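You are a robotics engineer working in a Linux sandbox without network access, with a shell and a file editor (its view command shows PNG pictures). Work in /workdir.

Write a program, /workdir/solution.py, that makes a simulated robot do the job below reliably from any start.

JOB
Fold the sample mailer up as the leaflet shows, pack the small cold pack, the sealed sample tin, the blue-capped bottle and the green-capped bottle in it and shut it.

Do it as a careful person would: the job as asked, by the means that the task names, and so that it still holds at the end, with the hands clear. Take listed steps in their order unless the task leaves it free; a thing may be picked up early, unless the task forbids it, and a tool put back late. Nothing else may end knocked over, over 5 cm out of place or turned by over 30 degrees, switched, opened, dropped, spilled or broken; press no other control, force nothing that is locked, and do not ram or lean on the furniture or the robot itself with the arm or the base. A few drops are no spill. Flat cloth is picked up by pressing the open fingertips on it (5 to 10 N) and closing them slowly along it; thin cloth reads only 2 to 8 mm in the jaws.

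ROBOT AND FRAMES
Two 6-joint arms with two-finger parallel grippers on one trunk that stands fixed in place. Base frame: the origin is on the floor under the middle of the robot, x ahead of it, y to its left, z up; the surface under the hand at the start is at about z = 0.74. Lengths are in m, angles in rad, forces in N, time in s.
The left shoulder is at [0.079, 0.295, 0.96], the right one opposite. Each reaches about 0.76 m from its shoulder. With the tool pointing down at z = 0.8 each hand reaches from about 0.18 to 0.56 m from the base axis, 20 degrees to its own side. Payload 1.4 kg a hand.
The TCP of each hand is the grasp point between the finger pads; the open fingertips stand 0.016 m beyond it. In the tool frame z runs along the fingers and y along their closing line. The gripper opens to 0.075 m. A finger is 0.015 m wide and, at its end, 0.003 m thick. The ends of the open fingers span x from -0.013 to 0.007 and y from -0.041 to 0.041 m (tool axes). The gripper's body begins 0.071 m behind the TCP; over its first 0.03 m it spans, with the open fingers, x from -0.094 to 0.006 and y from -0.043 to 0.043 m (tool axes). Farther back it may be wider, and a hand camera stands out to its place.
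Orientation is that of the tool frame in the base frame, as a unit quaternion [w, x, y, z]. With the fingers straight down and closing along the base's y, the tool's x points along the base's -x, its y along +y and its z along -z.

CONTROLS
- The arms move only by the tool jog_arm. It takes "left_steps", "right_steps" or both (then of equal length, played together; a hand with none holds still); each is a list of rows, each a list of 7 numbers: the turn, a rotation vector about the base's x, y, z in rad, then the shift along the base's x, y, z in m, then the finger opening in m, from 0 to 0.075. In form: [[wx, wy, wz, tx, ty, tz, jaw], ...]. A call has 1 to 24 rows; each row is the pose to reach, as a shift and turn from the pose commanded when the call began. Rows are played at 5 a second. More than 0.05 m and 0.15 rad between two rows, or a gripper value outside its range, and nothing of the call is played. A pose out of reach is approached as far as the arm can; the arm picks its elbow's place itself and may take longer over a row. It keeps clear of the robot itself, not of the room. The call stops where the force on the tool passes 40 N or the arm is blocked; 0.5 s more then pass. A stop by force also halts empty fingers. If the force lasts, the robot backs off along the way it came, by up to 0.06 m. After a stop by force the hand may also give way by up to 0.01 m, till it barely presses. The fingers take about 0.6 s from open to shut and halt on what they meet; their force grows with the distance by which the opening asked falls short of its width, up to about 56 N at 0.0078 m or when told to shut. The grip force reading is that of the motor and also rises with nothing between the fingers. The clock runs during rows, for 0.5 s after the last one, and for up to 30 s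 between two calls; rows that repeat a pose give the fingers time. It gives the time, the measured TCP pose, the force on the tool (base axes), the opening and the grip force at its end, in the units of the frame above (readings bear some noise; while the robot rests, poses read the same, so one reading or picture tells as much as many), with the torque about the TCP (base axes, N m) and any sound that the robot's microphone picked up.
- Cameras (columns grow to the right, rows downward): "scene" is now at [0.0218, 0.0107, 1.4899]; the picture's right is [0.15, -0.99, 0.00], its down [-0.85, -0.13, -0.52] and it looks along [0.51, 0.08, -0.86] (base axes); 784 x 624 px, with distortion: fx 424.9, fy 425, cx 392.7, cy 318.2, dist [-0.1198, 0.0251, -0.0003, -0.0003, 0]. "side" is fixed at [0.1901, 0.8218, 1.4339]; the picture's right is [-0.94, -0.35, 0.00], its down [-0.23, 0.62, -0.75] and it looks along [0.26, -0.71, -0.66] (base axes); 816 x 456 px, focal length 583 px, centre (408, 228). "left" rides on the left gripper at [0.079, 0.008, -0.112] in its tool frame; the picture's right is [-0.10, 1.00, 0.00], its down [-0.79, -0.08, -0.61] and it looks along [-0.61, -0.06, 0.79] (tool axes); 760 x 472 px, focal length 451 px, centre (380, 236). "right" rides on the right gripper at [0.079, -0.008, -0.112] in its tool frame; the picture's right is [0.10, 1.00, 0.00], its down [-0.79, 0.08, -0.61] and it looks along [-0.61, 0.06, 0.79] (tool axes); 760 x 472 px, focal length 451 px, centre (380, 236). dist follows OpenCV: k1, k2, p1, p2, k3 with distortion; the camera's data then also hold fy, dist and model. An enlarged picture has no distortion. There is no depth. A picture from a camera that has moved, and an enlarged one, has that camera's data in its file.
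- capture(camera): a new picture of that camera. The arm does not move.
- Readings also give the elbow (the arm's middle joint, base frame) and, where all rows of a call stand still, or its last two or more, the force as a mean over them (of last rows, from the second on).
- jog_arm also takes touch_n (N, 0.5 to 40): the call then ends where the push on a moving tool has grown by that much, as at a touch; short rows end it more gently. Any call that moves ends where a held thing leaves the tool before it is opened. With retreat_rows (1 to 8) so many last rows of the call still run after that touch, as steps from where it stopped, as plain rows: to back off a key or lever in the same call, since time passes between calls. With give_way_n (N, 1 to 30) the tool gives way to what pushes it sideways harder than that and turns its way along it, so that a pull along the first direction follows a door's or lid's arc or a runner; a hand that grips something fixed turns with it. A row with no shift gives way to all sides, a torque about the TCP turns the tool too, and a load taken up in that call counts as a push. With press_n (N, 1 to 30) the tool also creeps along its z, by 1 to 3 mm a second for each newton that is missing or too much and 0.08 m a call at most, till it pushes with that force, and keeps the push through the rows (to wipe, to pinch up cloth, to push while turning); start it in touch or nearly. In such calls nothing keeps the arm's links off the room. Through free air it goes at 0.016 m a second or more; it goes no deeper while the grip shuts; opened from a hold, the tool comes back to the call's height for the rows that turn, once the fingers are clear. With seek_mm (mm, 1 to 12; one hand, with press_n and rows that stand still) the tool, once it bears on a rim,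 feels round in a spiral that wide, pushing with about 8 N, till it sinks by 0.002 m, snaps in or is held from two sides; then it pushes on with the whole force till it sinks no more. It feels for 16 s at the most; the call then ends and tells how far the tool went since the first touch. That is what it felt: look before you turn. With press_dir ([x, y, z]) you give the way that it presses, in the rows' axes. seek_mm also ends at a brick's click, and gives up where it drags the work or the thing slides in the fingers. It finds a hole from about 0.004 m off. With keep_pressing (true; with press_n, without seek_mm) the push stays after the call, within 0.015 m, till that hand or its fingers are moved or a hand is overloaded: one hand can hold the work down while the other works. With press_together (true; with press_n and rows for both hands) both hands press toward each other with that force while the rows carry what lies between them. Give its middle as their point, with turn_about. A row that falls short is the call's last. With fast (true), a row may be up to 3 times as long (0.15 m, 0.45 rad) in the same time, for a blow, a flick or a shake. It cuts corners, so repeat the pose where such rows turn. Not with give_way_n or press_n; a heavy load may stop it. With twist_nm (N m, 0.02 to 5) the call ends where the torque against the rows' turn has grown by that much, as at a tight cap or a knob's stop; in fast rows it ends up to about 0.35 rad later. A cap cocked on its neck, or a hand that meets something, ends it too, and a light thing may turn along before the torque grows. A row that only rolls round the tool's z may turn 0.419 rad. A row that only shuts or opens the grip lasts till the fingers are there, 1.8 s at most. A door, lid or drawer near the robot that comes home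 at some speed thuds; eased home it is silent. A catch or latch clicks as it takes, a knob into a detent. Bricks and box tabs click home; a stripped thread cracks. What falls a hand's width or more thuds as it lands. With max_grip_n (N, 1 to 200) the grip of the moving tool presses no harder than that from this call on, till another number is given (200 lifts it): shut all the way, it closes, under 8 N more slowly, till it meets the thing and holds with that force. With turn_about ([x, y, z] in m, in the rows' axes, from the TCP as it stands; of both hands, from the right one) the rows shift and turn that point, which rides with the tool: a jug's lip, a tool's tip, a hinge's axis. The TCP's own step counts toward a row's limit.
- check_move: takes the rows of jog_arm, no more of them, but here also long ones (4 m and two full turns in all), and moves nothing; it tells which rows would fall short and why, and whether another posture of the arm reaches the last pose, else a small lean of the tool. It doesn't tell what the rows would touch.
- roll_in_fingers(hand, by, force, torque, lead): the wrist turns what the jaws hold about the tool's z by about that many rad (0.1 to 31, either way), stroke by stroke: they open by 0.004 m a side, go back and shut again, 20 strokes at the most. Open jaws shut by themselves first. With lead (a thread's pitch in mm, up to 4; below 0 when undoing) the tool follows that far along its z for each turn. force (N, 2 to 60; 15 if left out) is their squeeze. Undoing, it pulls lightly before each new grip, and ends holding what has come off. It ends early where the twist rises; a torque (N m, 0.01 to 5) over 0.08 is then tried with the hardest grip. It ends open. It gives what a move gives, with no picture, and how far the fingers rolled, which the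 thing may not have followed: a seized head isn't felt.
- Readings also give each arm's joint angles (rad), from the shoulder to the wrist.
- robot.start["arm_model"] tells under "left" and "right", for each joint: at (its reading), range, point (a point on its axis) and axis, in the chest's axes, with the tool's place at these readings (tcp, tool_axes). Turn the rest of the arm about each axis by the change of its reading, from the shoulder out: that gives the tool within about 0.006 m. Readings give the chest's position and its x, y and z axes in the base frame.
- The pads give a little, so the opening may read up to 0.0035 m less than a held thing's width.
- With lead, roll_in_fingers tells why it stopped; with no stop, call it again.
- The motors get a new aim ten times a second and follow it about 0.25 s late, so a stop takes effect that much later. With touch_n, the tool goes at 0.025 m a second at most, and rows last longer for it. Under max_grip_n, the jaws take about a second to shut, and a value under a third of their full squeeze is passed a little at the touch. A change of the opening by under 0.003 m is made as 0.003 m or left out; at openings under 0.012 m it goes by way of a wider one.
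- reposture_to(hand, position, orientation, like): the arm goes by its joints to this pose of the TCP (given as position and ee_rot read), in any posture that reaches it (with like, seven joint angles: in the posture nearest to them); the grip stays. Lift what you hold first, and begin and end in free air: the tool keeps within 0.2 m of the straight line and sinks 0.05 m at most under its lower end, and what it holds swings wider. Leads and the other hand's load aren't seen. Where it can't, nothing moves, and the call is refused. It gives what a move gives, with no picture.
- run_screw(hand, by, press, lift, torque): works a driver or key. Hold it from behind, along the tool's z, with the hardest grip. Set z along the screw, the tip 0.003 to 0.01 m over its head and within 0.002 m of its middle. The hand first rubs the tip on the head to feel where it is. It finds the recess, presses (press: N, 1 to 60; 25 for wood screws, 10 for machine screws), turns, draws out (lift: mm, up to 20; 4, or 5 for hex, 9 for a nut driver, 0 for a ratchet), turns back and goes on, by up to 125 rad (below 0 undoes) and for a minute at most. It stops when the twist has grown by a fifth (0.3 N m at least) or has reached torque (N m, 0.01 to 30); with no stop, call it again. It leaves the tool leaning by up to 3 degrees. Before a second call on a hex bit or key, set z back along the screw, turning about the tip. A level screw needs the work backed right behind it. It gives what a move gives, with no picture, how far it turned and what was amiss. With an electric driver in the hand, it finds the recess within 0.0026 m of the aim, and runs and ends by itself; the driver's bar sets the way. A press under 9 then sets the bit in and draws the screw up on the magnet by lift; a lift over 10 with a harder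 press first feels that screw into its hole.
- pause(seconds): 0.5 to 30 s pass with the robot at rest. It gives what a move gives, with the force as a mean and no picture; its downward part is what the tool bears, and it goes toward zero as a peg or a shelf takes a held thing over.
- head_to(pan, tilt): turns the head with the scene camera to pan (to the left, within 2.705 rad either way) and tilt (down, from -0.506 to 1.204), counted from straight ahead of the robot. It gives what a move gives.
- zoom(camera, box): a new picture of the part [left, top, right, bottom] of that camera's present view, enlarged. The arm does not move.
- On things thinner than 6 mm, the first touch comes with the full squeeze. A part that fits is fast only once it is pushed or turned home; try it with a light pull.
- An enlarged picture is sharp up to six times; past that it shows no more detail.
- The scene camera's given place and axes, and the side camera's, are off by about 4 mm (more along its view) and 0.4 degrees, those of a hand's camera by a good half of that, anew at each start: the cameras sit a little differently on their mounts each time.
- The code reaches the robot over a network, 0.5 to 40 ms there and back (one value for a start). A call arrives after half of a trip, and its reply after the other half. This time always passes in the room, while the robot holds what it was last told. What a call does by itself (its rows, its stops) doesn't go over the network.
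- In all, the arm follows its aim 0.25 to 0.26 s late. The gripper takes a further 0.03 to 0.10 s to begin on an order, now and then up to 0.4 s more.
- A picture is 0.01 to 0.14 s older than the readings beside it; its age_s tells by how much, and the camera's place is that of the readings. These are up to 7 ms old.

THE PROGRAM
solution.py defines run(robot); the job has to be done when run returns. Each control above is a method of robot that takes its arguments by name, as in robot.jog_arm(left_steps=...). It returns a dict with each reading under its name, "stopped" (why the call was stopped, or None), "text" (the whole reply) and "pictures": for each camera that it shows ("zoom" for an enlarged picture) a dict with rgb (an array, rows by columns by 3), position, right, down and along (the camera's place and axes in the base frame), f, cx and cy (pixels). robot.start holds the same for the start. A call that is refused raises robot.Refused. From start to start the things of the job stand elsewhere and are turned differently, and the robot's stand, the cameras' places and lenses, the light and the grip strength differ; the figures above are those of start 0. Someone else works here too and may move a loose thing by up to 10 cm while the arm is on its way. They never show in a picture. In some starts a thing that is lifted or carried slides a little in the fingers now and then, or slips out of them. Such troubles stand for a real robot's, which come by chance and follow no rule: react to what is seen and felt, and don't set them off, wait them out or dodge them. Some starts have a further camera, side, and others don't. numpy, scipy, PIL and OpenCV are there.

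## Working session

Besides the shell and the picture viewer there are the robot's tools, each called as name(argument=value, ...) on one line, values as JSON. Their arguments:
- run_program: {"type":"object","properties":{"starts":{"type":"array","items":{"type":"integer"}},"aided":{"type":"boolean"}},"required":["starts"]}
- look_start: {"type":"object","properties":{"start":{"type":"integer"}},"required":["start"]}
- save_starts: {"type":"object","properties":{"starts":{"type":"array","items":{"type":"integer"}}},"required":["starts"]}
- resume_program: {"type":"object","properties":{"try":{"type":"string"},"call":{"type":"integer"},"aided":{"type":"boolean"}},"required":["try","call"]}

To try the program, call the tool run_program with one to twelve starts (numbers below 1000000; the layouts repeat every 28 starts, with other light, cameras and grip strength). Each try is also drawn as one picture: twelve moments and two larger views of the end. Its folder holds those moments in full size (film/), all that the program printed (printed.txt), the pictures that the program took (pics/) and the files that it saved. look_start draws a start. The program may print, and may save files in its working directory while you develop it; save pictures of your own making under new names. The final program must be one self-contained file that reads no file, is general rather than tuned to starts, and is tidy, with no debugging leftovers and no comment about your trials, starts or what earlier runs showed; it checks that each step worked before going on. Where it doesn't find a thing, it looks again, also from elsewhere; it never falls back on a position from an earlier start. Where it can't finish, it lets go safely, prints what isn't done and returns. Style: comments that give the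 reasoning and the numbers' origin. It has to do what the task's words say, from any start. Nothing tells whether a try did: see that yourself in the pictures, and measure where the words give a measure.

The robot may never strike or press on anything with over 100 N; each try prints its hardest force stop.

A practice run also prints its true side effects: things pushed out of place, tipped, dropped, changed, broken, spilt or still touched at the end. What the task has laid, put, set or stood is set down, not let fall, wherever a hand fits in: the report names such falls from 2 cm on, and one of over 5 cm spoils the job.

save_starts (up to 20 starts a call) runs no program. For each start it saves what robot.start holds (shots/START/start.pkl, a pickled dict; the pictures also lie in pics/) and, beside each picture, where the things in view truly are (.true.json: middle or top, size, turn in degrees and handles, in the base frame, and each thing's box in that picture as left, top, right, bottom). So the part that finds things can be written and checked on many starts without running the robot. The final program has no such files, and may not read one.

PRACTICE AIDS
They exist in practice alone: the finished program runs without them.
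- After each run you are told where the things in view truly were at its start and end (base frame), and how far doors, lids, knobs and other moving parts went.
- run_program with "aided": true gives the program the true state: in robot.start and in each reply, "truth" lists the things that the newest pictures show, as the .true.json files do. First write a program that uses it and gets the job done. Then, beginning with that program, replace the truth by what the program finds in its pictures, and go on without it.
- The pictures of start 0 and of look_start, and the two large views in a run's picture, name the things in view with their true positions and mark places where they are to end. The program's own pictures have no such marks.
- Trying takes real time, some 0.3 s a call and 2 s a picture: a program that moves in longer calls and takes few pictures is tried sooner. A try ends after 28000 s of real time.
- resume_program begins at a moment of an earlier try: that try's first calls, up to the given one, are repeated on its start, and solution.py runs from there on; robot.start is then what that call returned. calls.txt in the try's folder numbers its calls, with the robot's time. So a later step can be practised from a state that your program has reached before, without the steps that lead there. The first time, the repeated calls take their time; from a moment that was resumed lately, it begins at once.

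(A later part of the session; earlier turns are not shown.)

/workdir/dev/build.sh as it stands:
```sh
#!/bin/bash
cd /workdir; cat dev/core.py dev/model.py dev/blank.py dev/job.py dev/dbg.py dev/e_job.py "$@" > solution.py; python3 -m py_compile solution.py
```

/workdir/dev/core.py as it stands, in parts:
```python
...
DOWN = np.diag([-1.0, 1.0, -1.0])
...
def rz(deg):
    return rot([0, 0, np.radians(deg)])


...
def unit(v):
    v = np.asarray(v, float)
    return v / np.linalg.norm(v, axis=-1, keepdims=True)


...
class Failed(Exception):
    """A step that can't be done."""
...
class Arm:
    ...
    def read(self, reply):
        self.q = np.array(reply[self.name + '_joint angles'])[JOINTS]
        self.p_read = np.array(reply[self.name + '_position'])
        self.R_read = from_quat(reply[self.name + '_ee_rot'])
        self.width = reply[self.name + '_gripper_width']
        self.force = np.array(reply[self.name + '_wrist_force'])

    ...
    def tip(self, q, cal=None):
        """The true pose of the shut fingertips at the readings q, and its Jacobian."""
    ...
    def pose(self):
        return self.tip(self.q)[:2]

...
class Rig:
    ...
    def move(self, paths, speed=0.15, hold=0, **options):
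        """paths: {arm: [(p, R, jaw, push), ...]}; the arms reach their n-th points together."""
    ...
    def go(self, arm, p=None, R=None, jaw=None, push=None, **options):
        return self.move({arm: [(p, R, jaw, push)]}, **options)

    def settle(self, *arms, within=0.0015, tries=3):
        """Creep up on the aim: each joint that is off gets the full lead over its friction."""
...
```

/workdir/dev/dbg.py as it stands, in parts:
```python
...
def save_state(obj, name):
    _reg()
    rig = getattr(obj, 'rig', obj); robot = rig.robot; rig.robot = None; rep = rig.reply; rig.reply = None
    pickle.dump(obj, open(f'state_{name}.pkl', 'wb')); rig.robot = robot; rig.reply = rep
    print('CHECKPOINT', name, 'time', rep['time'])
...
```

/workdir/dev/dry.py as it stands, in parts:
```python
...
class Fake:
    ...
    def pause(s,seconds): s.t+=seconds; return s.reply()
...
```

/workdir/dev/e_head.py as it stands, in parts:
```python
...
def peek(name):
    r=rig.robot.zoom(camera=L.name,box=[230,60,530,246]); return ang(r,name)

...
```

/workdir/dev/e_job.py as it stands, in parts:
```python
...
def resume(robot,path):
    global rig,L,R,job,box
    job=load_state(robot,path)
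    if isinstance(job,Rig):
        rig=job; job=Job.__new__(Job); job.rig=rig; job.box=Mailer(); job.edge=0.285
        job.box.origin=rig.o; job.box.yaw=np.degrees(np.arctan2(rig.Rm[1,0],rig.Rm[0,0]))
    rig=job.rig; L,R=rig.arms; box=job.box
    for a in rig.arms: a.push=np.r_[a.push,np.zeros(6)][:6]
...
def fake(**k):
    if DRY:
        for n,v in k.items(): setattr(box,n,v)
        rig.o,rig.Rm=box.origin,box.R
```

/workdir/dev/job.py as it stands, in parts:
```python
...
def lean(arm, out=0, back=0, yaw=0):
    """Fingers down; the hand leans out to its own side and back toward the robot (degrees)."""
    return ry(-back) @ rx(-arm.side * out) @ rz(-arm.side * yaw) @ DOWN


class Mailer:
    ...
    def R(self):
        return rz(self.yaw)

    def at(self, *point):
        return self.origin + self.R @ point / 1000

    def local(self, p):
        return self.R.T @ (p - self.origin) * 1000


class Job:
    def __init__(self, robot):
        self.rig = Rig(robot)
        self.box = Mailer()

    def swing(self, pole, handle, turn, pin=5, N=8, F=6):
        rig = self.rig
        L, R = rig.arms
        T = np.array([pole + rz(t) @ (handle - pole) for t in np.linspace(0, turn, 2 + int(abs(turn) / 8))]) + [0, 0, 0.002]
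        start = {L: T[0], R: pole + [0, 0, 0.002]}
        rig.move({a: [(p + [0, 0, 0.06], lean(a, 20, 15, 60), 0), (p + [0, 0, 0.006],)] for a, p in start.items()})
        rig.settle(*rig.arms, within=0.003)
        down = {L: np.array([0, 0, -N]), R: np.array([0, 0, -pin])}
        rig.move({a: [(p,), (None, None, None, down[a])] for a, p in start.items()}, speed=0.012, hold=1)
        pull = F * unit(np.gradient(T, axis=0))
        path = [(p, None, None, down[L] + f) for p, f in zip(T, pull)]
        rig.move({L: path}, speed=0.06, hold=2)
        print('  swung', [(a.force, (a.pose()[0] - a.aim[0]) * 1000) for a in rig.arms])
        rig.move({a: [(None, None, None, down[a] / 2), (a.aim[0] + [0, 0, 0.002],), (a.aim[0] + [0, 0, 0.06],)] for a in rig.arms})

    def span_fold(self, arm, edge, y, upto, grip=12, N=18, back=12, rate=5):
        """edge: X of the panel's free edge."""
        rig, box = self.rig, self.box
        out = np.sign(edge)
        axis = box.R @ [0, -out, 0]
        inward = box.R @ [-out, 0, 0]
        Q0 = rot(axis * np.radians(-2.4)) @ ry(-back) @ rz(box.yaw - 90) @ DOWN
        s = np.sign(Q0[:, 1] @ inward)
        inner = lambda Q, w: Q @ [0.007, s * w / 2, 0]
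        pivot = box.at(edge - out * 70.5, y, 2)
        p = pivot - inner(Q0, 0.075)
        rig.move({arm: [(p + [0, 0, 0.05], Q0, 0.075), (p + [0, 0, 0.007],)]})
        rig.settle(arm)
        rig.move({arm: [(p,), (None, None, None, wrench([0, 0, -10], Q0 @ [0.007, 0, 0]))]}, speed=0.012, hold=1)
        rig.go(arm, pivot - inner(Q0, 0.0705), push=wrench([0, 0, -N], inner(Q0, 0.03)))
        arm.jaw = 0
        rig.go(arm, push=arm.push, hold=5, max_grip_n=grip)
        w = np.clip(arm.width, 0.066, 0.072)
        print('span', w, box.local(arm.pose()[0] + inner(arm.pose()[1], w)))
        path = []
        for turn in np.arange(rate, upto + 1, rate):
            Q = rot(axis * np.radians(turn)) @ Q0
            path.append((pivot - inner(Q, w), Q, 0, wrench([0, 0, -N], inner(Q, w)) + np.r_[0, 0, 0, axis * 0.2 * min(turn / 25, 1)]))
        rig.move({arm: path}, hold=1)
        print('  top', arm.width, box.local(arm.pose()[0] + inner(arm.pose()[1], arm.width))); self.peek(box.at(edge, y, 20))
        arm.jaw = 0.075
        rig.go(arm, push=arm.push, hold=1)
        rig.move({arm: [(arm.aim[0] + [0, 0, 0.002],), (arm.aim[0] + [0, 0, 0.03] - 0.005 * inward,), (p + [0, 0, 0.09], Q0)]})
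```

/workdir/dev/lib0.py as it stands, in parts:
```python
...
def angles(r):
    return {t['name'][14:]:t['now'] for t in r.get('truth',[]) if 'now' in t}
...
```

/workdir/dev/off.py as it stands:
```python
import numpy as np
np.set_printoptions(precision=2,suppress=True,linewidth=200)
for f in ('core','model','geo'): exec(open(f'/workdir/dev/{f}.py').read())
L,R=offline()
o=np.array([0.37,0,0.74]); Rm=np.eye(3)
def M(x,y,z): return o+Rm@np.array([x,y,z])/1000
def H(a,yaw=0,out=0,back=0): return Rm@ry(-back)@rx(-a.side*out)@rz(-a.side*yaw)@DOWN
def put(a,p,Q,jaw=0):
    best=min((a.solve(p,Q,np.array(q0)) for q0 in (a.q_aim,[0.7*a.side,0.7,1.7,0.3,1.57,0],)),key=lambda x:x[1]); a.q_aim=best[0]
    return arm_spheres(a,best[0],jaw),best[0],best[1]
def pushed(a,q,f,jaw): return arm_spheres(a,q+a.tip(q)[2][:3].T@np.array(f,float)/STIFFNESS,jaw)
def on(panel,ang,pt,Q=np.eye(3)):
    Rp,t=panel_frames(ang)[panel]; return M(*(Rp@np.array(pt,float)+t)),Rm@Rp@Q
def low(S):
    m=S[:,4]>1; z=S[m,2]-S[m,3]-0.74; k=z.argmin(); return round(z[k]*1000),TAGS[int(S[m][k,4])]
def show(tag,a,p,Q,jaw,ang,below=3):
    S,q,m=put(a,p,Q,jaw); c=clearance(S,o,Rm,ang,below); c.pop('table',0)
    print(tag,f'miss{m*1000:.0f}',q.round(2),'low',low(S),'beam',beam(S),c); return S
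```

```bash
cd /workdir
python3 - <<'E'
s=open('/workdir/dev/job.py').read()
a=s.index('    def swing('); b=s.index('    def span_fold')
s=s[:a]+'''    def drag_tracks(self, origin, yaw):
        """The two fingertips' tracks for as much of the way as one drag can go."""
        box = self.box
        start, end = box.origin + DRAG_POINTS @ box.R.T / 1000, origin + DRAG_POINTS @ rz(yaw).T / 1000
        best = -1, None
        for share in (1, 0.8, 0.6, 0.45, 0.3, 0.2):
            steps = np.linspace(0, share, 7)
            for k, lead in enumerate(DRAG_POINTS):
                track = np.array([start[k] + t * (end[k] - start[k]) + (DRAG_POINTS - lead) @ rz(box.yaw + t * (yaw - box.yaw)).T / 1000
                                  for t in steps])
                x, y = track[..., 0], track[..., 1]
                middle = (track[:, k] + np.array([rz(box.yaw + t * (yaw - box.yaw)) @ ([55, 0, 0] - lead) for t in steps]) / 1000)[:, 0]
                if middle.min() < min(middle[0], self.edge + 0.04) - 0.001:
                    continue
                usable = (x.min(0) > max(self.edge + 0.015, 0.26)) & (x.max(0) < 0.57)
                away = np.maximum(np.diff(x, axis=0), 0).sum(0)
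                apart = (y[:, :, None] - y[:, None] - 0.2 * np.abs(x[:, :, None] - x[:, None])).min(0)
                fit = usable & usable[:, None] & (apart > 0.13) & (y.min(0) > -0.1)[:, None] & (y.max(0) < 0.1)
                score = np.where(fit, 1 + 0.3 * share + np.minimum(apart, 0.22) - 2 * np.maximum(away, away[:, None]), -1)
                pair = np.unravel_index(score.argmax(), score.shape)
                if score[pair] > best[0]:
                    best = score[pair], [track[:, i] for i in pair], share, DRAG_POINTS[list(pair)].tolist(), away[list(pair)], apart[pair]
        if best[1] is None:
            raise Failed('no hold on the blank')
        print('drag', best[2:])
        self.planned = best[1][0][-1] - rz(box.yaw + best[2] * (yaw - box.yaw)) @ best[3][0] / 1000, box.yaw + best[2] * (yaw - box.yaw)
        return dict(zip(self.rig.arms, best[1]))

    def drag(self, origin, yaw):
        rig = self.rig
        tracks = self.drag_tracks(origin, yaw)
        rig.move({a: [(T[0] + [0, 0, 0.06], lean(a, 20, np.interp(T[:, 0].max(), [0.42, 0.57], [0, 15]), 60), 0), (T[0] + [0, 0, 0.008],)]
                  for a, T in tracks.items()})
        rig.settle(*rig.arms, within=0.003)
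        down = np.array([0, 0, -6.0])
        rig.move({a: [(T[0],), (None, None, None, down)] for a, T in tracks.items()}, speed=0.012, hold=1)
        paths = {}
        for a, T in tracks.items():
            pull = 5 * unit(np.gradient(T, axis=0) + 1e-9) * min(1, np.linalg.norm(T[-1] - T[0]) / 0.01)
            pull[:, 0] = np.minimum(pull[:, 0], 1.5)
            paths[a] = [(p, None, None, down + f) for p, f in zip(T, pull)]
        rig.move(paths, speed=0.06, hold=1)
        print('  dragged', [(a.force, (a.pose()[0] - a.aim[0]) * 1000) for a in rig.arms])
        rig.move({a: [(a.pose()[0], None, None, down / 2), (a.pose()[0] + [0, 0, 0.002],), (a.pose()[0] + [0, 0, 0.06],)] for a in rig.arms})

'''+s[b:]
s=s.replace('class Job:','''# Panels that are small enough for a fingertip on them to drag the blank (mm).
DRAG_POINTS = np.array([(x, s * y, 2) for x, y in ((0, 135), (87, 122), (-87, 122), (175, 115), (175, 45), (250, 55), (-87, 55), (87, 55))
                        for s in (1, -1)])


class Job:''')
open('/workdir/dev/job.py','w').write(s)
E
cat > dev/x.py <<'E'
@guard
def run(robot):
    resume(robot,'/workdir/runs/007_start0/state_cal.pkl')
    o=np.array([0.38,-0.05,0.74])
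    for k in range(5):
        job.drag(o,90); print('  planned',job.planned); fake(origin=job.planned[0],yaw=job.planned[1])
        job.peek(cam='scene',half=200,update=True)
        if abs(box.yaw-90)<6 and np.linalg.norm(box.origin-o)<0.02: break
        if np.linalg.norm(box.origin-job.planned[0])>0.08: return
    rig.move({a:[([0.36,a.side*0.27,0.86],DOWN)] for a in rig.arms})
    save_state(job,'turned')
    job.span_fold(R,-119.3,-40,50); job.peek(box.at(-100,0,0),update=True); rig.go(R,[0.36,-0.27,0.86],DOWN)
    save_state(job,'span')
E
dev/build.sh dev/x.py; python3 dev/dry.py
```

```text
drag (0.45, [[87, 122, 2], [0, -135, 2]], array([0.    , 0.0145]), np.float64(0.20558918712664198))
  dragged [(array([0, 0, 0]), array([-56.124 ,  12.0748, -14.3521])), (array([0, 0, 0]), array([  5.8039,  -7.5119, -11.8785]))]
  planned (array([ 0.3331, -0.0146,  0.74  ]), np.float64(33.9))
   truth  [0.333, -0.015, 0.741] y34 t0 
drag (1, [[250, 55, 2], [87, -55, 2]], array([0., 0.]), np.float64(0.14100000000000004))
  dragged [(array([0, 0, 0]), array([-57.3164,   5.7505,  -9.7348])), (array([0, 0, 0]), array([ -8.1798,  20.6694, -12.9793]))]
  planned (array([ 0.38, -0.05,  0.74]), 90)
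   truth  [0.38, -0.05, 0.741] y90 t0 
span 0.066 [-75.6396  -1.8547 -39.1225]
  top 0.0 [-49.7121 -33.8534 -45.1134]
   truth  [0.38, -0.05, 0.741] y90 t0 
   truth  [0.38, -0.05, 0.741] y90 t0 
dry time 50 calls 26
```

resume_program(try="runs/007_start0", call=66, aided=true)

```text
start 0: the program ran to its end; ended at 147 s after 31 calls; force stops 0; side effects: none; picture: runs/033_start0/film.png
truly, at the start (base frame, m): sample mailer middle [0.434, 0.024, 0.741], turned -102.0 degrees; small cold pack middle [0.553, -0.292, 0.749], turned -42.0 degrees; sample mailer inside top [0.438, 0.023, 0.743], turned -102.0 degrees; sealed sample tin middle [0.346, -0.294, 0.751], turned 144.0 degrees; blue-capped bottle middle [0.389, 0.423, 0.753], turned -12.0 degrees; green-capped bottle middle [0.626, 0.329, 0.753], turned -111.0 degrees; sample mailer right front ear middle [0.324, -0.079, 0.741], turned to -0.0 degrees (shut 90.0, open 0.0); sample mailer left front ear middle [0.377, 0.163, 0.741], turned to -0.0 degrees (shut 90.0, open 0.0); sample mailer right outer wall middle [0.405, -0.109, 0.741], turned to -0.0 degrees (shut 90.0, open 0.0); sample mailer right wall top middle [0.397, -0.144, 0.741], turned to 0.0 degrees (shut 90.0, open 0.0); sample mailer right inner wall middle [0.39, -0.179, 0.741], turned to 0.0 degrees (shut 90.0, open 0.0); sample mailer front wall middle [0.35, 0.042, 0.741], turned to 0.0 degrees (shut 90.0, open 0.0); sample mailer left wall top middle [0.47, 0.192, 0.741], turned to 0.0 degrees (shut 90.0, open 0.0); sample mailer left outer wall middle [0.463, 0.157, 0.741], turned to -0.0 degrees (shut 90.0, open 0.0); sample mailer left inner wall middle [0.478, 0.226, 0.741], turned to 0.0 degrees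 (shut 90.0, open 0.0); sample mailer right back ear middle [0.49, -0.115, 0.741], turned to 0.0 degrees (shut 90.0, open 0.0)
truly, at the end (base frame, m): sample mailer middle [0.373, -0.048, 0.742], turned 0.0 degrees; small cold pack middle [0.553, -0.292, 0.749], turned -42.0 degrees; sample mailer inside top [0.373, -0.044, 0.743], turned 0.0 degrees; sealed sample tin middle [0.346, -0.294, 0.751], turned 144.0 degrees; blue-capped bottle middle [0.389, 0.423, 0.753], turned -12.0 degrees; green-capped bottle middle [0.626, 0.329, 0.753], turned -111.0 degrees; sample mailer tuck flap middle [0.371, 0.205, 0.742], turned to -0.0 degrees (shut 90.0, open 0.0); sample mailer front wall middle [0.374, -0.133, 0.747], turned to 9.6 degrees (shut 90.0, open 0.0); sample mailer lid middle [0.372, 0.124, 0.742], turned to -0.0 degrees (shut 90.0, open 0.0); sample mailer left front ear middle [0.25, -0.133, 0.747], turned to 0.0 degrees (shut 90.0, open 0.0); sample mailer left lid wing middle [0.256, 0.123, 0.742], turned to 0.4 degrees (shut 90.0, open 0.0); sample mailer right front ear middle [0.498, -0.131, 0.747], turned to 0.0 degrees (shut 90.0, open 0.0); sample mailer right lid wing middle [0.488, 0.125, 0.742], turned to 1.4 degrees (shut 90.0, open 0.0); sample mailer back wall middle [0.372, 0.039, 0.742], turned to 0.1 degrees (shut 90.0, open 0.0); sample mailer left outer wall middle [0.237, -0.049, 0.74], turned to -2.1 degrees (shut 90.0, open 0.0); sample mailer left back ear middle [0.249, 0.036, 0.742], turned to 0.4 degrees (shut 90.0, open 0.0)
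truly, parts that move: sample mailer right front ear turns from 90 (shut) to 0 (open) degrees: -0 at the start, -0 to 0.1 on the way, 0 at the end; sample mailer left front ear turns from 90 (shut) to 0 (open) degrees: -0 at the start, -0 to 0.1 on the way, 0 at the end; sample mailer right outer wall turns from 90 (shut) to 0 (open) degrees: -0 at the start, -0.1 to 0.4 on the way, -0.1 at the end; sample mailer right wall top turns from 90 (shut) to 0 (open) degrees: 0 at the start, 0 to 0.3 on the way, 0.2 at the end; sample mailer right inner wall turns from 90 (shut) to 0 (open) degrees: 0 at the start, 0 to 0 on the way, -0 at the end; sample mailer front wall turns from 90 (shut) to 0 (open) degrees: 0 at the start, 0 to 9.7 on the way, 9.6 at the end; sample mailer left wall top turns from 90 (shut) to 0 (open) degrees: 0 at the start, 0 to 0.5 on the way, 0.5 at the end; sample mailer left outer wall turns from 90 (shut) to 0 (open) degrees: -0 at the start, -2.1 to -0 on the way, -2.1 at the end
drag (0.45, [[87, 122, 2], [0, -135, 2]], array([0.    , 0.0145]), np.float64(0.20558918712664198))
  dragged [(array([5.3, 0.1, 5.6]), array([-5.8257, -0.5199,  0.8835])), (array([-0.7, -0.1,  8.2]), array([-7.7422, -4.9164,  2.9831]))]
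  planned (array([ 0.3331, -0.0146,  0.74  ]), np.float64(33.9))
   truth  [0.358, 0.002, 0.742] y16.0 t0 
drag (0.45, [[175, 115, 2], [87, -122, 2]], array([0.    , 0.0042]), np.float64(0.19680450766484248))
  dragged [(array([5.1, 0.7, 6.5]), array([-10.7515,   1.1505,   0.6895])), (array([-2.8, -3.1,  3.8]), array([ 6.3215, 18.4408,  3.3009]))]
  planned (array([ 0.3283, -0.0346,  0.74  ]), 49.300000000000004)
   truth  [0.331, -0.026, 0.742] y49.0 t0 
drag (1, [[250, 55, 2], [87, -55, 2]], array([0.    , 0.0054]), np.float64(0.14100000000000004))
  dragged [(array([5. , 1.5, 6.8]), array([-8.1933, -3.8131,  0.4197])), (array([-2.9,  0.1,  7.5]), array([5.354 , 2.1981, 1.6028]))]
  planned (array([ 0.38, -0.05,  0.74]), 90.0)
   truth  [0.361, -0.043, 0.742] y81.0 t0 
drag (1, [[250, -55, 2], [0, -135, 2]], array([0.    , 0.0207]), np.float64(0.234))
  dragged [(array([4.3, 0.2, 6.7]), array([-14.0647,  -0.3096,   1.1679])), (array([-5.8, -3.7,  5.5]), array([-1.3103,  6.6655,  3.5002]))]
  planned (array([ 0.38, -0.05,  0.74]), 90.0)
   truth  [0.376, -0.05, 0.741] y91.0 t0 
CHECKPOINT turned time 125.5
span 0.0686 [-51.3621 -38.1103   0.5426]
  top 0.0348 [-53.594  -40.2643   2.0973]
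   truth  [0.376, -0.05, 0.742] y91.0 t0 FW=10
   truth  [0.373, -0.048, 0.742] y90.0 t0 FW=10
CHECKPOINT span time 147.4
```

```bash
cd /workdir
tail -2 runs/033_start0/calls.txt
python3 - <<'E'
s=open('/workdir/dev/job.py').read()
s+='''
    def on_wall(self, arm, hinge, y, angle, r, out, back=0, force=0):
        """A point of a path: the shut fingertips on the outer face of the front or back wall."""
        box = self.box
        side, a = np.sign(hinge), np.radians(angle)
        along, normal = np.array([side * np.cos(a), 0, np.sin(a)]), np.array([-side * np.sin(a), 0, np.cos(a)])
        clear = 1.5 + 3 * abs(np.sin(np.radians(angle + out)))
        return (box.at(*([hinge, y, 1.5] + r * along - clear * normal)), rz(box.yaw - 90) @ lean(arm, out, back), 0,
                force * box.R @ normal)

    def hold_base(self, arm, x, y, out, N=20):
        rig, box = self.rig, self.box
        Q = rz(box.yaw - 90) @ lean(arm, out)
        p = box.at(x, y, 3 + 3 * np.sin(np.radians(out)))
        rig.move({arm: [(p + [0, 0, 0.08], Q, 0), (p + [0, 0, 0.006],)]})
        rig.settle(arm, within=0.003)
        rig.move({arm: [(p - [0, 0, 0.001],), (None, None, None, [0, 0, -N])]}, speed=0.012, hold=1)
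        print('  hold', box.local(arm.pose()[0]), arm.force)

    def lift_off(self, arm, by=0.06):
        p = arm.pose()[0]
        self.rig.move({arm: [(p,), (p + [0, 0, by],)]})
'''
open('/workdir/dev/job.py','w').write(s)
E
cat > dev/x.py <<'E'
def crease(th): return 5*(13+0.35*th)
@guard
def run(robot):
    resume(robot,'/workdir/runs/033_start0/state_span.pkl')
    job.span_fold(R,-119.3,-40,40); job.peek(box.at(-100,0,0),update=True); rig.go(R,[0.36,-0.3,0.86],DOWN)
    for k in range(2):
        job.span_fold(L,284,-20,40); job.peek(box.at(250,0,0),update=True)
    save_state(job,'spans')
    y=-30
    job.hold_base(L,32,y,40)
    rest=box.angles['front wall']
    Q=rz(box.yaw-90)@lean(R,55)
    rig.move({R:[(box.at(-132,y,60),Q,0),(box.at(-132,y,7),)]}); rig.settle(R); print(tip(R))
    path=[(box.at(-112,y,8),)]
    for th in range(25,151,10):
        r=np.interp(th,[25,90],[56,52])
        path.append(job.on_wall(R,-54,y,th,r,np.interp(th,[60,140],[55,25]),force=min(crease(th),5*max(th-rest,0))/r))
    rig.move({R:path},speed=0.06,hold=1); print(tip(R),tip(L)); job.peek(box.at(-50,0,0))
    for th in (155,):
        rig.move({R:[job.on_wall(R,-54,y,th,52,25,force=crease(th)/52)]},speed=0.04,hold=1); print(tip(R)); rig.settle(R); print(tip(R),R.force,box.local(R.aim[0])); job.peek(box.at(-50,0,0))
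        rig.move({R:[job.on_wall(R,-54,y,t,54,25,force=f) for t,f in ((140,4),(120,2),(100,0.5),(80,0),(65,0))]},speed=0.08); job.peek(box.at(-50,0,0))
    save_state(job,'fw')
E
dev/build.sh dev/x.py; python3 dev/dry.py
```

```text
96 145.6 s zoom
97 147.4 s jog_arm
span 0.066 [-75.8966  -2.4298 -38.5096]
  top 0.0 [-62.124  -29.7943 -35.3913]
   truth  [0.373, -0.048, 0.741] y90 t0 
   truth  [0.373, -0.048, 0.741] y90 t0 
span 0.066 [232.9099  21.259  -36.4916]
  top 0.0 [226.0112  -5.4476 -29.4976]
   truth  [0.373, -0.048, 0.741] y90 t0 
   truth  [0.373, -0.048, 0.741] y90 t0 
span 0.066 [234.9908  20.5877 -36.637 ]
  top 0.0 [225.9713  -5.6908 -28.8905]
   truth  [0.373, -0.048, 0.741] y90 t0 
   truth  [0.373, -0.048, 0.741] y90 t0 
  hold [ 95.7641   6.6486 -83.4755] [0 0 0]
[-134.7  -28.6   12. ]
[ -7.3 -25.6  21.4] [ 95.8   6.6 -83.5]
   truth  [0.373, -0.048, 0.741] y90 t0 
[ -6.5 -27.3   9.1]
[ -5.6 -32.3  31.7] [0 0 0] [ -7.5059 -30.      24.8356]
   truth  [0.373, -0.048, 0.741] y90 t0 
   truth  [0.373, -0.048, 0.741] y90 t0 
dry time 73 calls 46
```

resume_program(try="runs/033_start0", call=97, aided=true)

```text
start 0: the program ran to its end; ended at 219 s after 36 calls; force stops 1, the hardest at 40 N; side effects: ml box is still touched; picture: runs/034_start0/film.png
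truly, at the start (base frame, m): sample mailer middle [0.434, 0.024, 0.741], turned -102.0 degrees; small cold pack middle [0.553, -0.292, 0.749], turned -42.0 degrees; sample mailer inside top [0.438, 0.023, 0.743], turned -102.0 degrees; sealed sample tin middle [0.346, -0.294, 0.751], turned 144.0 degrees; blue-capped bottle middle [0.389, 0.423, 0.753], turned -12.0 degrees; green-capped bottle middle [0.626, 0.329, 0.753], turned -111.0 degrees; sample mailer right front ear middle [0.324, -0.079, 0.741], turned to -0.0 degrees (shut 90.0, open 0.0); sample mailer left front ear middle [0.377, 0.163, 0.741], turned to -0.0 degrees (shut 90.0, open 0.0); sample mailer right outer wall middle [0.405, -0.109, 0.741], turned to -0.0 degrees (shut 90.0, open 0.0); sample mailer right wall top middle [0.397, -0.144, 0.741], turned to 0.0 degrees (shut 90.0, open 0.0); sample mailer right inner wall middle [0.39, -0.179, 0.741], turned to 0.0 degrees (shut 90.0, open 0.0); sample mailer front wall middle [0.35, 0.042, 0.741], turned to 0.0 degrees (shut 90.0, open 0.0); sample mailer left wall top middle [0.47, 0.192, 0.741], turned to 0.0 degrees (shut 90.0, open 0.0); sample mailer left outer wall middle [0.463, 0.157, 0.741], turned to -0.0 degrees (shut 90.0, open 0.0); sample mailer left inner wall middle [0.478, 0.226, 0.741], turned to 0.0 degrees (shut 90.0, open 0.0); sample mailer right back ear middle [0.49, -0.115, 0.741], turned to 0.0 degrees (shut 90.0, open 0.0)
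truly, at the end (base frame, m): sample mailer middle [0.373, -0.047, 0.742], turned 1.0 degrees; small cold pack middle [0.553, -0.292, 0.749], turned -42.0 degrees; sample mailer inside top [0.373, -0.043, 0.743], turned 1.0 degrees; sealed sample tin middle [0.346, -0.294, 0.751], turned 144.0 degrees; blue-capped bottle middle [0.389, 0.423, 0.753], turned -12.0 degrees; green-capped bottle middle [0.626, 0.329, 0.753], turned -111.0 degrees; sample mailer front wall middle [0.374, -0.132, 0.752], turned to 18.1 degrees (shut 90.0, open 0.0); sample mailer back wall middle [0.372, 0.039, 0.742], turned to 0.0 degrees (shut 90.0, open 0.0); sample mailer right back ear middle [0.496, 0.039, 0.742], turned to 0.4 degrees (shut 90.0, open 0.0); sample mailer right front ear middle [0.498, -0.13, 0.751], turned to 0.0 degrees (shut 90.0, open 0.0); sample mailer right outer wall middle [0.509, -0.046, 0.742], turned to 0.1 degrees (shut 90.0, open 0.0); sample mailer lid middle [0.372, 0.124, 0.742], turned to -0.0 degrees (shut 90.0, open 0.0); sample mailer right wall top middle [0.545, -0.046, 0.742], turned to 0.1 degrees (shut 90.0, open 0.0); sample mailer right lid wing middle [0.488, 0.125, 0.742], turned to 1.3 degrees (shut 90.0, open 0.0); sample mailer left front ear middle [0.25, -0.132, 0.751], turned to -0.0 degrees (shut 90.0, open 0.0); sample mailer left back ear middle [0.249, 0.037, 0.742], turned to 0.3 degrees (shut 90.0, open 0.0)
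truly, parts that move: sample mailer right front ear turns from 90 (shut) to 0 (open) degrees: -0 at the start, -0 to 0.1 on the way, 0 at the end; sample mailer left front ear turns from 90 (shut) to 0 (open) degrees: -0 at the start, -0 to 0.1 on the way, -0 at the end; sample mailer right outer wall turns from 90 (shut) to 0 (open) degrees: -0 at the start, -0.1 to 0.4 on the way, 0.1 at the end; sample mailer right wall top turns from 90 (shut) to 0 (open) degrees: 0 at the start, 0 to 0.3 on the way, 0.1 at the end; sample mailer right inner wall turns from 90 (shut) to 0 (open) degrees: 0 at the start, 0 to 0 on the way, -0 at the end; sample mailer front wall turns from 90 (shut) to 0 (open) degrees: 0 at the start, 0 to 46.1 on the way, 18.1 at the end; sample mailer left wall top turns from 90 (shut) to 0 (open) degrees: 0 at the start, 0 to 0.5 on the way, 0.5 at the end; sample mailer left outer wall turns from 90 (shut) to 0 (open) degrees: -0 at the start, -2.1 to -0 on the way, -1 at the end
span 0.0683 [-51.3662 -37.9156   0.4336]
  top 0.0602 [-53.188  -38.4774   1.7599]
   truth  [0.373, -0.047, 0.741] y91.0 t0 FW=46 LOW=-2
   truth  [0.373, -0.047, 0.742] y91.0 t0 FW=18
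span 0.0689 [216.8797 -17.7773   0.2864]
  top 0.0454 [221.7449 -17.8977   2.7434]
   truth  [0.373, -0.046, 0.742] y91.0 t0 FW=18 RLW=1 TF=16
   truth  [0.373, -0.046, 0.742] y91.0 t0 FW=18 RLW=1 TF=16
span 0.066 [217.1561 -17.4751  -0.0214]
  top 0.0532 [221.921  -17.6734   2.6357]
   truth  [0.373, -0.046, 0.742] y91.0 t0 FW=18 RLW=1 TF=58
   truth  [0.373, -0.046, 0.742] y91.0 t0 FW=18 RLW=1 TF=26
CHECKPOINT spans time 205.5
  hold [ 36.0454 -30.0617  -0.4037] [-2.1  2.1 22.2]
[-131.4  -29.7    4.9]
  reply: stopped in row 3 (right hand): the force on the tool passed its limit at 40 N (the readings are from after the stop); the commanded pose is now the measured one
  stopped: [(array([-0.05,  0.93,  1.78,  0.49,  0.57, -0.1 ]), array([ 0.4, -0.3,  0.8]))]
FAILED the arm was stopped
```

```bash
cd /workdir; grep -n "205.5" runs/034_start0/calls.txt; cat > dev/x.py <<'E'
def crease(th): return 5*(13+0.35*th)
@guard
def run(robot):
    resume(robot,'/workdir/runs/034_start0/state_spans.pkl')
    y=-30
    job.hold_base(L,32,y,40)
    rest=box.angles['front wall']
    Q=rz(box.yaw-90)@lean(R,55)
    rig.move({R:[(box.at(-132,y,60),Q,0),(box.at(-132,y,15),)]}); rig.settle(R); print(tip(R))
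    path=[(box.at(-112,y,13),)]
    for th in range(25,151,10):
        r=np.interp(th,[25,90],[56,52])
        path.append(job.on_wall(R,-54,y,th,r,np.interp(th,[60,140],[55,25]),force=min(crease(th),5*max(th-rest,0))/r))
    rig.move({R:path},speed=0.06,hold=1); print(tip(R),tip(L)); job.peek(box.at(-50,0,0))
    for th in (155,):
        rig.move({R:[job.on_wall(R,-54,y,th,52,25,force=crease(th)/52)]},speed=0.04,hold=1); print(tip(R)); rig.settle(R); print(tip(R),R.force,box.local(R.aim[0])); job.peek(box.at(-50,0,0))
        rig.move({R:[job.on_wall(R,-54,y,t,54,25,force=f) for t,f in ((140,4),(120,2),(100,0.5),(80,0),(65,0))]},speed=0.08); job.peek(box.at(-50,0,0))
    save_state(job,'fw')
E
dev/build.sh dev/x.py
```

```text
124:124 205.5 s jog_arm
125:125 205.5 s zoom
```

resume_program(try="runs/034_start0", call=125, aided=true)

```text
start 0: the program ran to its end; ended at 227 s after 15 calls; force stops 0; side effects: ml box is still touched; picture: runs/035_start0/film.png
truly, at the start (base frame, m): sample mailer middle [0.434, 0.024, 0.741], turned -102.0 degrees; small cold pack middle [0.553, -0.292, 0.749], turned -42.0 degrees; sample mailer inside top [0.438, 0.023, 0.743], turned -102.0 degrees; sealed sample tin middle [0.346, -0.294, 0.751], turned 144.0 degrees; blue-capped bottle middle [0.389, 0.423, 0.753], turned -12.0 degrees; green-capped bottle middle [0.626, 0.329, 0.753], turned -111.0 degrees; sample mailer right front ear middle [0.324, -0.079, 0.741], turned to -0.0 degrees (shut 90.0, open 0.0); sample mailer left front ear middle [0.377, 0.163, 0.741], turned to -0.0 degrees (shut 90.0, open 0.0); sample mailer right outer wall middle [0.405, -0.109, 0.741], turned to -0.0 degrees (shut 90.0, open 0.0); sample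 mailer right wall top middle [0.397, -0.144, 0.741], turned to 0.0 degrees (shut 90.0, open 0.0); sample mailer right inner wall middle [0.39, -0.179, 0.741], turned to 0.0 degrees (shut 90.0, open 0.0); sample mailer front wall middle [0.35, 0.042, 0.741], turned to 0.0 degrees (shut 90.0, open 0.0); sample mailer left wall top middle [0.47, 0.192, 0.741], turned to 0.0 degrees (shut 90.0, open 0.0); sample mailer left outer wall middle [0.463, 0.157, 0.741], turned to -0.0 degrees (shut 90.0, open 0.0); sample mailer left inner wall middle [0.478, 0.226, 0.741], turned to 0.0 degrees (shut 90.0, open 0.0); sample mailer right back ear middle [0.49, -0.115, 0.741], turned to 0.0 degrees (shut 90.0, open 0.0)
truly, at the end (base frame, m): sample mailer middle [0.373, -0.047, 0.741], turned 1.0 degrees; small cold pack middle [0.553, -0.292, 0.749], turned -42.0 degrees; sample mailer inside top [0.373, -0.043, 0.743], turned 1.0 degrees; sealed sample tin middle [0.346, -0.294, 0.751], turned 144.0 degrees; blue-capped bottle middle [0.389, 0.423, 0.753], turned -12.0 degrees; green-capped bottle middle [0.626, 0.329, 0.753], turned -111.0 degrees; sample mailer front wall middle [0.374, -0.104, 0.774], turned to 86.0 degrees (shut 90.0, open 0.0); sample mailer back wall middle [0.372, 0.039, 0.742], turned to 0.2 degrees (shut 90.0, open 0.0); sample mailer right front ear middle [0.494, -0.115, 0.772], turned to -30.9 degrees (shut 90.0, open 0.0); sample mailer right back ear middle [0.496, 0.039, 0.742], turned to 0.3 degrees (shut 90.0, open 0.0); sample mailer right outer wall middle [0.509, -0.046, 0.742], turned to 0.0 degrees (shut 90.0, open 0.0); sample mailer lid middle [0.371, 0.124, 0.742], turned to -0.0 degrees (shut 90.0, open 0.0); sample mailer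 right wall top middle [0.545, -0.046, 0.742], turned to 0.1 degrees (shut 90.0, open 0.0); sample mailer right lid wing middle [0.487, 0.125, 0.742], turned to 1.3 degrees (shut 90.0, open 0.0); sample mailer left front ear middle [0.253, -0.117, 0.772], turned to -30.9 degrees (shut 90.0, open 0.0); sample mailer left back ear middle [0.248, 0.036, 0.742], turned to 0.3 degrees (shut 90.0, open 0.0)
truly, parts that move: sample mailer right front ear turns from 90 (shut) to 0 (open) degrees: -0 at the start, -60.6 to -0 on the way, -30.9 at the end; sample mailer left front ear turns from 90 (shut) to 0 (open) degrees: -0 at the start, -60.6 to -0 on the way, -30.9 at the end; sample mailer right outer wall turns from 90 (shut) to 0 (open) degrees: -0 at the start, -0.1 to 0.1 on the way, 0 at the end; sample mailer right wall top turns from 90 (shut) to 0 (open) degrees: 0 at the start, 0 to 0.2 on the way, 0.1 at the end; sample mailer right inner wall turns from 90 (shut) to 0 (open) degrees: 0 at the start, 0 to 0 on the way, -0 at the end; sample mailer front wall turns from 90 (shut) to 0 (open) degrees: 0 at the start, 0 to 156.4 on the way, 86 at the end; sample mailer left wall top turns from 90 (shut) to 0 (open) degrees: 0 at the start, 0 to 0 on the way, 0 at the end; sample mailer left outer wall turns from 90 (shut) to 0 (open) degrees: -0 at the start, -2.1 to -0 on the way, -0.9 at the end
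  hold [ 36.0987 -29.7835  -0.1261] [-3.   2.8 23.1]
[-131.3  -29.7   13.8]
[-16.8 -29.8  36.2] [ 36.4 -29.4  -0.3]
   truth  [0.373, -0.048, 0.741] y91.0 t0 FW=139 LFE=-7 RFE=-7 RLW=1
[-14.2 -30.2  32.8]
[ -7.2 -29.   22.7] [-0.7 -7.  11.9] [ -7.5059 -30.      24.8356]
   truth  [0.373, -0.047, 0.741] y91.0 t0 FW=156 LFE=-61 RFE=-61 RLW=1
   truth  [0.373, -0.047, 0.741] y91.0 t0 FW=86 LFE=-31 RFE=-31 RLW=1
CHECKPOINT fw time 227.2
```

```bash
cd /workdir
tail -1 runs/035_start0/calls.txt
cat > /tmp/t.py <<'E'
exec(open('/workdir/dev/off.py').read())
exec(open('/workdir/dev/job.py').read())
job=Job.__new__(Job); job.box=box=Mailer(); box.origin=o=np.array([0.373,-0.047,0.74]); box.yaw=90; Rm=box.R
ang={'front wall':86,'left front ear':-31,'right front ear':-31,'flap':26}
y=-30
for th,r,ln in [(3,208,62),(14,186,62),(28,165,62),(45,140,62),(58,100,62),(62,70,62),(65,56,62),(90,56,50),(110,54,40),(145,50,25)]:
    ang['back wall']=th if th>3 else 0
    p,Q=job.on_wall(L,54,y,th,r,ln)[:2]
    S=show(f'L {th} {r}',L,p,Q,0,ang)
for x,ln,bk in ((-10,15,0),(-10,20,0),(-10,25,0),(-10,20,20)):
  for th in (100,110,120):
    ang['back wall']=th
    show(f'R {x} {ln} {bk} th{th}',R,box.at(x,y,4),lean(R,ln,bk),0,ang,below=15)
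E
python3 /tmp/t.py
```

```text
140 227.2 s zoom
L 3 208 miss0 [-0.19  1.06  1.59  0.85  0.52 -0.4 ] low (12, 'body') beam 146 {'flap': (3, 'finger')}
L 14 186 miss0 [-0.13  0.92  1.68  0.77  0.5  -0.27] low (46, 'body') beam 145 {}
L 28 165 miss0 [-0.04  0.79  1.76  0.66  0.49 -0.09] low (78, 'body') beam 145 {'lid': (0, 'tip'), 'flap': (0, 'tip')}
L 45 140 miss0 [0.08 0.69 1.84 0.46 0.49 0.16] low (101, 'body') beam 145 {'lid': (0, 'tip')}
L 58 100 miss0 [0.19 0.71 1.89 0.19 0.52 0.39] low (87, 'body') beam 145 {'lid': (0, 'tip')}
L 62 70 miss0 [0.24 0.78 1.9  0.04 0.54 0.48] low (65, 'body') beam 145 {'lid': (0, 'tip')}
L 65 56 miss0 [ 0.26  0.82  1.9  -0.03  0.55  0.52] low (54, 'body') beam 145 {'back wall': (0, 'tip')}
L 90 56 miss0 [0.37 0.75 1.8  0.18 0.77 0.54] low (80, 'body') beam 145 {'back wall': (0, 'tip')}
L 110 54 miss0 [0.46 0.76 1.68 0.34 0.96 0.57] low (91, 'body') beam 145 {'back wall': (0, 'tip')}
L 145 50 miss0 [0.58 0.88 1.42 0.59 1.21 0.63] low (89, 'body') beam 145 {'back wall': (0, 'tip')}
R -10 15 0 th100 miss0 [0.47 0.84 1.57 0.61 1.34 0.48] low (72, 'body') beam 145 {'base': (0, 'tip'), 'front wall': (4, 'body'), 'flap': (7, 'wrist'), 'right front ear': (6, 'finger')}
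R -10 15 0 th110 miss0 [0.47 0.84 1.57 0.61 1.34 0.48] low (72, 'body') beam 145 {'base': (0, 'tip'), 'front wall': (4, 'body'), 'lid': (7, 'body'), 'flap': (-20, 'wrist'), 'right front ear': (6, 'finger'), 'right wing': (7, 'body')}
R -10 15 0 th120 miss0 [0.47 0.84 1.57 0.61 1.34 0.48] low (72, 'body') beam 145 {'base': (0, 'tip'), 'front wall': (4, 'body'), 'lid': (-13, 'body'), 'flap': (-27, 'body'), 'right front ear': (6, 'finger'), 'right wing': (-13, 'body')}
R -10 20 0 th100 miss0 [0.44 0.82 1.63 0.54 1.26 0.46] low (67, 'body') beam 145 {'base': (0, 'tip'), 'front wall': (-1, 'finger'), 'right front ear': (0, 'finger')}
R -10 20 0 th110 miss0 [0.44 0.82 1.63 0.54 1.26 0.46] low (67, 'body') beam 145 {'base': (0, 'tip'), 'front wall': (-1, 'finger'), 'lid': (15, 'body'), 'flap': (-11, 'wrist'), 'right front ear': (0, 'finger'), 'right wing': (15, 'body')}
R -10 20 0 th120 miss0 [0.44 0.82 1.63 0.54 1.26 0.46] low (67, 'body') beam 145 {'base': (0, 'tip'), 'front wall': (-1, 'finger'), 'lid': (-6, 'body'), 'flap': (-32, 'wrist'), 'right front ear': (0, 'finger'), 'right wing': (-6, 'body')}
R -10 25 0 th100 miss0 [0.41 0.82 1.68 0.47 1.17 0.44] low (61, 'body') beam 145 {'base': (0, 'tip'), 'front wall': (-5, 'finger'), 'right front ear': (-5, 'finger')}
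R -10 25 0 th110 miss0 [0.41 0.82 1.68 0.47 1.17 0.44] low (61, 'body') beam 145 {'base': (0, 'tip'), 'front wall': (-5, 'finger'), 'flap': (2, 'wrist'), 'right front ear': (-5, 'finger')}
R -10 25 0 th120 miss0 [0.41 0.82 1.68 0.47 1.17 0.44] low (61, 'body') beam 145 {'base': (0, 'tip'), 'front wall': (-5, 'finger'), 'lid': (2, 'body'), 'flap': (-25, 'wrist'), 'right front ear': (-5, 'finger'), 'right wing': (2, 'body')}
R -10 20 20 th100 miss0 [0.51 0.62 2.04 0.01 1.43 0.48] low (64, 'body') beam 106 {'base': (-1, 'tip'), 'front wall': (-2, 'finger'), 'flap': (13, 'wrist'), 'left front ear': (11, 'cam')}
R -10 20 20 th110 miss0 [0.51 0.62 2.04 0.01 1.43 0.48] low (64, 'body') beam 106 {'base': (-1, 'tip'), 'front wall': (-2, 'finger'), 'lid': (7, 'body'), 'flap': (-27, 'wrist'), 'left front ear': (11, 'cam'), 'right wing': (10, 'body')}
R -10 20 20 th120 miss0 [0.51 0.62 2.04 0.01 1.43 0.48] low (64, 'body') beam 106 {'base': (-1, 'tip'), 'front wall': (-2, 'finger'), 'lid': (-13, 'body'), 'flap': (-27, 'body'), 'left front ear': (11, 'cam'), 'right wing': (0, 'body')}
```

```bash
cd /workdir; python3 - <<'E'
s=open('/workdir/dev/job.py').read()
s=s.replace("def on_wall(self, arm, hinge, y, angle, r, out, back=0, force=0):","def on_wall(self, arm, hinge, y, angle, r, out, back=0, force=0, rub=0):")
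s=s.replace("force * box.R @ normal)","force * box.R @ (normal - rub * along))")
a=s.index('    def hold_base'); b=s.index('    def lift_off')
s=s[:a]+'''    def hold_base(self, arm, x, y, out, first=None, N=20):
        rig, box = self.rig, self.box
        Q = rz(box.yaw - 90) @ lean(arm, out)
        p = box.at(x, y, 3 + 3 * np.sin(np.radians(out)))
        rig.move({arm: [(p + [0, 0, 0.1], rz(box.yaw - 90) @ lean(arm, first or out), 0), (p + [0, 0, 0.012],), (p + [0, 0, 0.008], Q)]})
        rig.settle(arm, within=0.003)
        rig.move({arm: [(p - [0, 0, 0.001],), (None, None, None, [0, 0, -N])]}, speed=0.012, hold=1)
        print('  hold', box.local(arm.pose()[0]), arm.force)

'''+s[b:]
open('/workdir/dev/job.py','w').write(s)
E
cat > dev/x.py <<'E'
def crease(th): return 5*(13+0.35*th)
@guard
def run(robot):
    resume(robot,'/workdir/runs/035_start0/state_fw.pkl'); R.bias*=0
    y=-30
    job.lift_off(L)
    rig.move({R:[(box.at(-90,y,120),)],L:[(box.at(295,y,80),lean(L,58))]})
    job.hold_base(R,-10,y,30,10)
    rig.go(L,box.at(295,y,17)); rig.settle(L); print(tip(L))
    path=[(box.at(262,y,15),)]
    for th,r,ln,f in [(14,186,62,0),(28,165,62,0.5),(45,140,62,1),(58,100,62,1.7),(62,70,62,2.5),(65,56,62,3),(78,56,56,3.5),(90,56,50,4),(100,55,45,4.3),(110,54,40,4.7)]:
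        path.append(job.on_wall(L,54,y,th,r,ln,force=f))
    rig.move({L:path[:5]},speed=0.08); job.peek(box.at(100,0,50),half=200)
    rig.move({L:path[5:]},speed=0.06); print(tip(L),box.local(L.aim[0])); job.peek(box.at(50,0,50),half=200)
    rig.go(L,push=job.on_wall(L,54,y,110,54,40,force=4.7,rub=0.6)[3])
    p,Q=R.pose(); rig.move({R:[(p,),(p-0.095*Q[:,2],),(box.at(-190,y,120),)]}); job.peek(box.at(50,0,50),half=200)
    rig.move({L:[job.on_wall(L,54,y,th,r,ln,force=crease(th)/r,rub=0.6) for th,r,ln in ((120,53,35),(130,52,30),(143,50,25))]},speed=0.04,hold=1)
    print(tip(L),box.local(L.aim[0])); job.peek(box.at(0,0,50),half=200)
    b=L.bias.copy(); rig.settle(L); print(tip(L),L.force); job.peek(box.at(0,0,50),half=200)
    rig.pause(20); job.peek(box.at(0,0,50),half=200); L.bias=b
    rig.move({L:[job.on_wall(L,54,y,t,52,ln,force=f) for t,ln,f in ((130,30,4),(115,38,2),(100,45,0.5),(80,55,0),(65,60,0))]},speed=0.08); job.peek(box.at(0,0,50),half=200,update=True)
    save_state(job,'bw')
E
dev/build.sh dev/x.py; python3 dev/dry.py | grep -v truth
```

```text
  hold [-59.0566   2.7863 -62.5637] [0 0 0]
[295.6 -27.3  22.1]
[ 24.5 -25.3  51.3] [ 38.35   -30.      53.2695]
[ 31.5 -16.7  -0.2] [ 15.3463 -30.      33.2868]
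[ 16.2 -33.2  33.4] [0 0 0]
dry time 54 calls 20
```

resume_program(try="runs/035_start0", call=140, aided=true)

```text
start 0: the program ran to its end; ended at 280 s after 25 calls; force stops 0; side effects: ml box lid is still touched; picture: runs/036_start0/film.png
truly, at the start (base frame, m): sample mailer middle [0.434, 0.024, 0.741], turned -102.0 degrees; small cold pack middle [0.553, -0.292, 0.749], turned -42.0 degrees; sample mailer inside top [0.438, 0.023, 0.743], turned -102.0 degrees; sealed sample tin middle [0.346, -0.294, 0.751], turned 144.0 degrees; blue-capped bottle middle [0.389, 0.423, 0.753], turned -12.0 degrees; green-capped bottle middle [0.626, 0.329, 0.753], turned -111.0 degrees; sample mailer right front ear middle [0.324, -0.079, 0.741], turned to -0.0 degrees (shut 90.0, open 0.0); sample mailer left front ear middle [0.377, 0.163, 0.741], turned to -0.0 degrees (shut 90.0, open 0.0); sample mailer right outer wall middle [0.405, -0.109, 0.741], turned to -0.0 degrees (shut 90.0, open 0.0); sample mailer right wall top middle [0.397, -0.144, 0.741], turned to 0.0 degrees (shut 90.0, open 0.0); sample mailer right inner wall middle [0.39, -0.179, 0.741], turned to 0.0 degrees (shut 90.0, open 0.0); sample mailer front wall middle [0.35, 0.042, 0.741], turned to 0.0 degrees (shut 90.0, open 0.0); sample mailer left wall top middle [0.47, 0.192, 0.741], turned to 0.0 degrees (shut 90.0, open 0.0); sample mailer left outer wall middle [0.463, 0.157, 0.741], turned to -0.0 degrees (shut 90.0, open 0.0); sample mailer left inner wall middle [0.478, 0.226, 0.741], turned to 0.0 degrees (shut 90.0, open 0.0); sample mailer right back ear middle [0.49, -0.115, 0.741], turned to 0.0 degrees (shut 90.0, open 0.0)
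truly, at the end (base frame, m): sample mailer middle [0.373, -0.075, 0.742], turned -1.0 degrees; small cold pack middle [0.553, -0.292, 0.749], turned -42.0 degrees; sample mailer inside top [0.373, -0.071, 0.743], turned -1.0 degrees; sealed sample tin middle [0.346, -0.294, 0.751], turned 144.0 degrees; blue-capped bottle middle [0.389, 0.423, 0.753], turned -12.0 degrees; green-capped bottle middle [0.626, 0.329, 0.753], turned -111.0 degrees; sample mailer lid middle [0.375, 0.029, 0.802], turned to 97.7 degrees (shut 90.0, open 0.0); sample mailer back wall middle [0.375, 0.012, 0.746], turned to 9.3 degrees (shut 90.0, open 0.0); sample mailer right lid wing middle [0.487, 0.04, 0.806], turned to -35.2 degrees (shut 90.0, open 0.0); sample mailer tuck flap middle [0.375, -0.003, 0.875], turned to 19.7 degrees (shut 90.0, open 0.0); sample mailer right back ear middle [0.499, 0.007, 0.746], turned to 0.3 degrees (shut 90.0, open 0.0); sample mailer left lid wing middle [0.264, 0.044, 0.806], turned to -35.4 degrees (shut 90.0, open 0.0); sample mailer front wall middle [0.372, -0.138, 0.773], turned to 71.8 degrees (shut 90.0, open 0.0); sample mailer left back ear middle [0.251, 0.013, 0.746], turned to 0.3 degrees (shut 90.0, open 0.0); sample mailer right front ear middle [0.493, -0.149, 0.769], turned to -23.0 degrees (shut 90.0, open 0.0); sample mailer right outer wall middle [0.509, -0.077, 0.742], turned to -0.0 degrees (shut 90.0, open 0.0)
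truly, parts that move: sample mailer right front ear turns from 90 (shut) to 0 (open) degrees: -0 at the start, -60.6 to -0 on the way, -23 at the end; sample mailer left front ear turns from 90 (shut) to 0 (open) degrees: -0 at the start, -60.6 to -0 on the way, -30.9 at the end; sample mailer right outer wall turns from 90 (shut) to 0 (open) degrees: -0 at the start, -0 to 0.1 on the way, -0 at the end; sample mailer right wall top turns from 90 (shut) to 0 (open) degrees: 0 at the start, 0 to 0.1 on the way, 0.1 at the end; sample mailer right inner wall turns from 90 (shut) to 0 (open) degrees: 0 at the start, 0 to 0 on the way, 0 at the end; sample mailer front wall turns from 90 (shut) to 0 (open) degrees: 0 at the start, 0 to 156.4 on the way, 71.8 at the end; sample mailer left wall top turns from 90 (shut) to 0 (open) degrees: 0 at the start, 0 to 0 on the way, 0 at the end; sample mailer left outer wall turns from 90 (shut) to 0 (open) degrees: -0 at the start, -0.9 to -0 on the way, -0.9 at the end
  hold [-20.7014 -27.9833  -0.2194] [-4.2 -0.2 26.7]
[296.6 -34.   21. ]
   truth  [0.374, -0.051, 0.741] y90.0 t0 BW=7 FW=75 lid=87 RFE=-24 RLW=1 TF=27
[ 45.5 -27.2  56.2] [ 38.35   -30.      53.2695]
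   truth  [0.374, -0.051, 0.741] y90.0 t0 BW=6 FW=75 lid=137 RFE=-23 TF=9
   truth  [0.373, -0.063, 0.741] y90.0 t0 BW=4 FW=71 LLW=-3 lid=138 RFE=-17 RLW=-3 TF=20
[ 11.3 -27.7  50. ] [ 15.3463 -30.      33.2868]
   truth  [0.373, -0.075, 0.741] y89.0 t0 BW=16 FW=72 LLW=-8 lid=141 RFE=-18 RLW=-8 TF=20
[  5.5 -29.2  43.4] [-2.3 -0.3 16.7]
   truth  [0.373, -0.075, 0.741] y89.0 t0 BW=25 FW=72 LLW=-17 lid=144 RFE=-18 RLW=-17 TF=20
   truth  [0.373, -0.075, 0.741] y89.0 t0 BW=17 FW=72 LLW=-69 lid=158 RFE=-18 RLW=-68 TF=20
   truth  [0.373, -0.075, 0.742] y89.0 t1 BW=9 FW=72 LLW=-35 lid=98 RFE=-23 RLW=-35 TF=20
CHECKPOINT bw time 280.2
```

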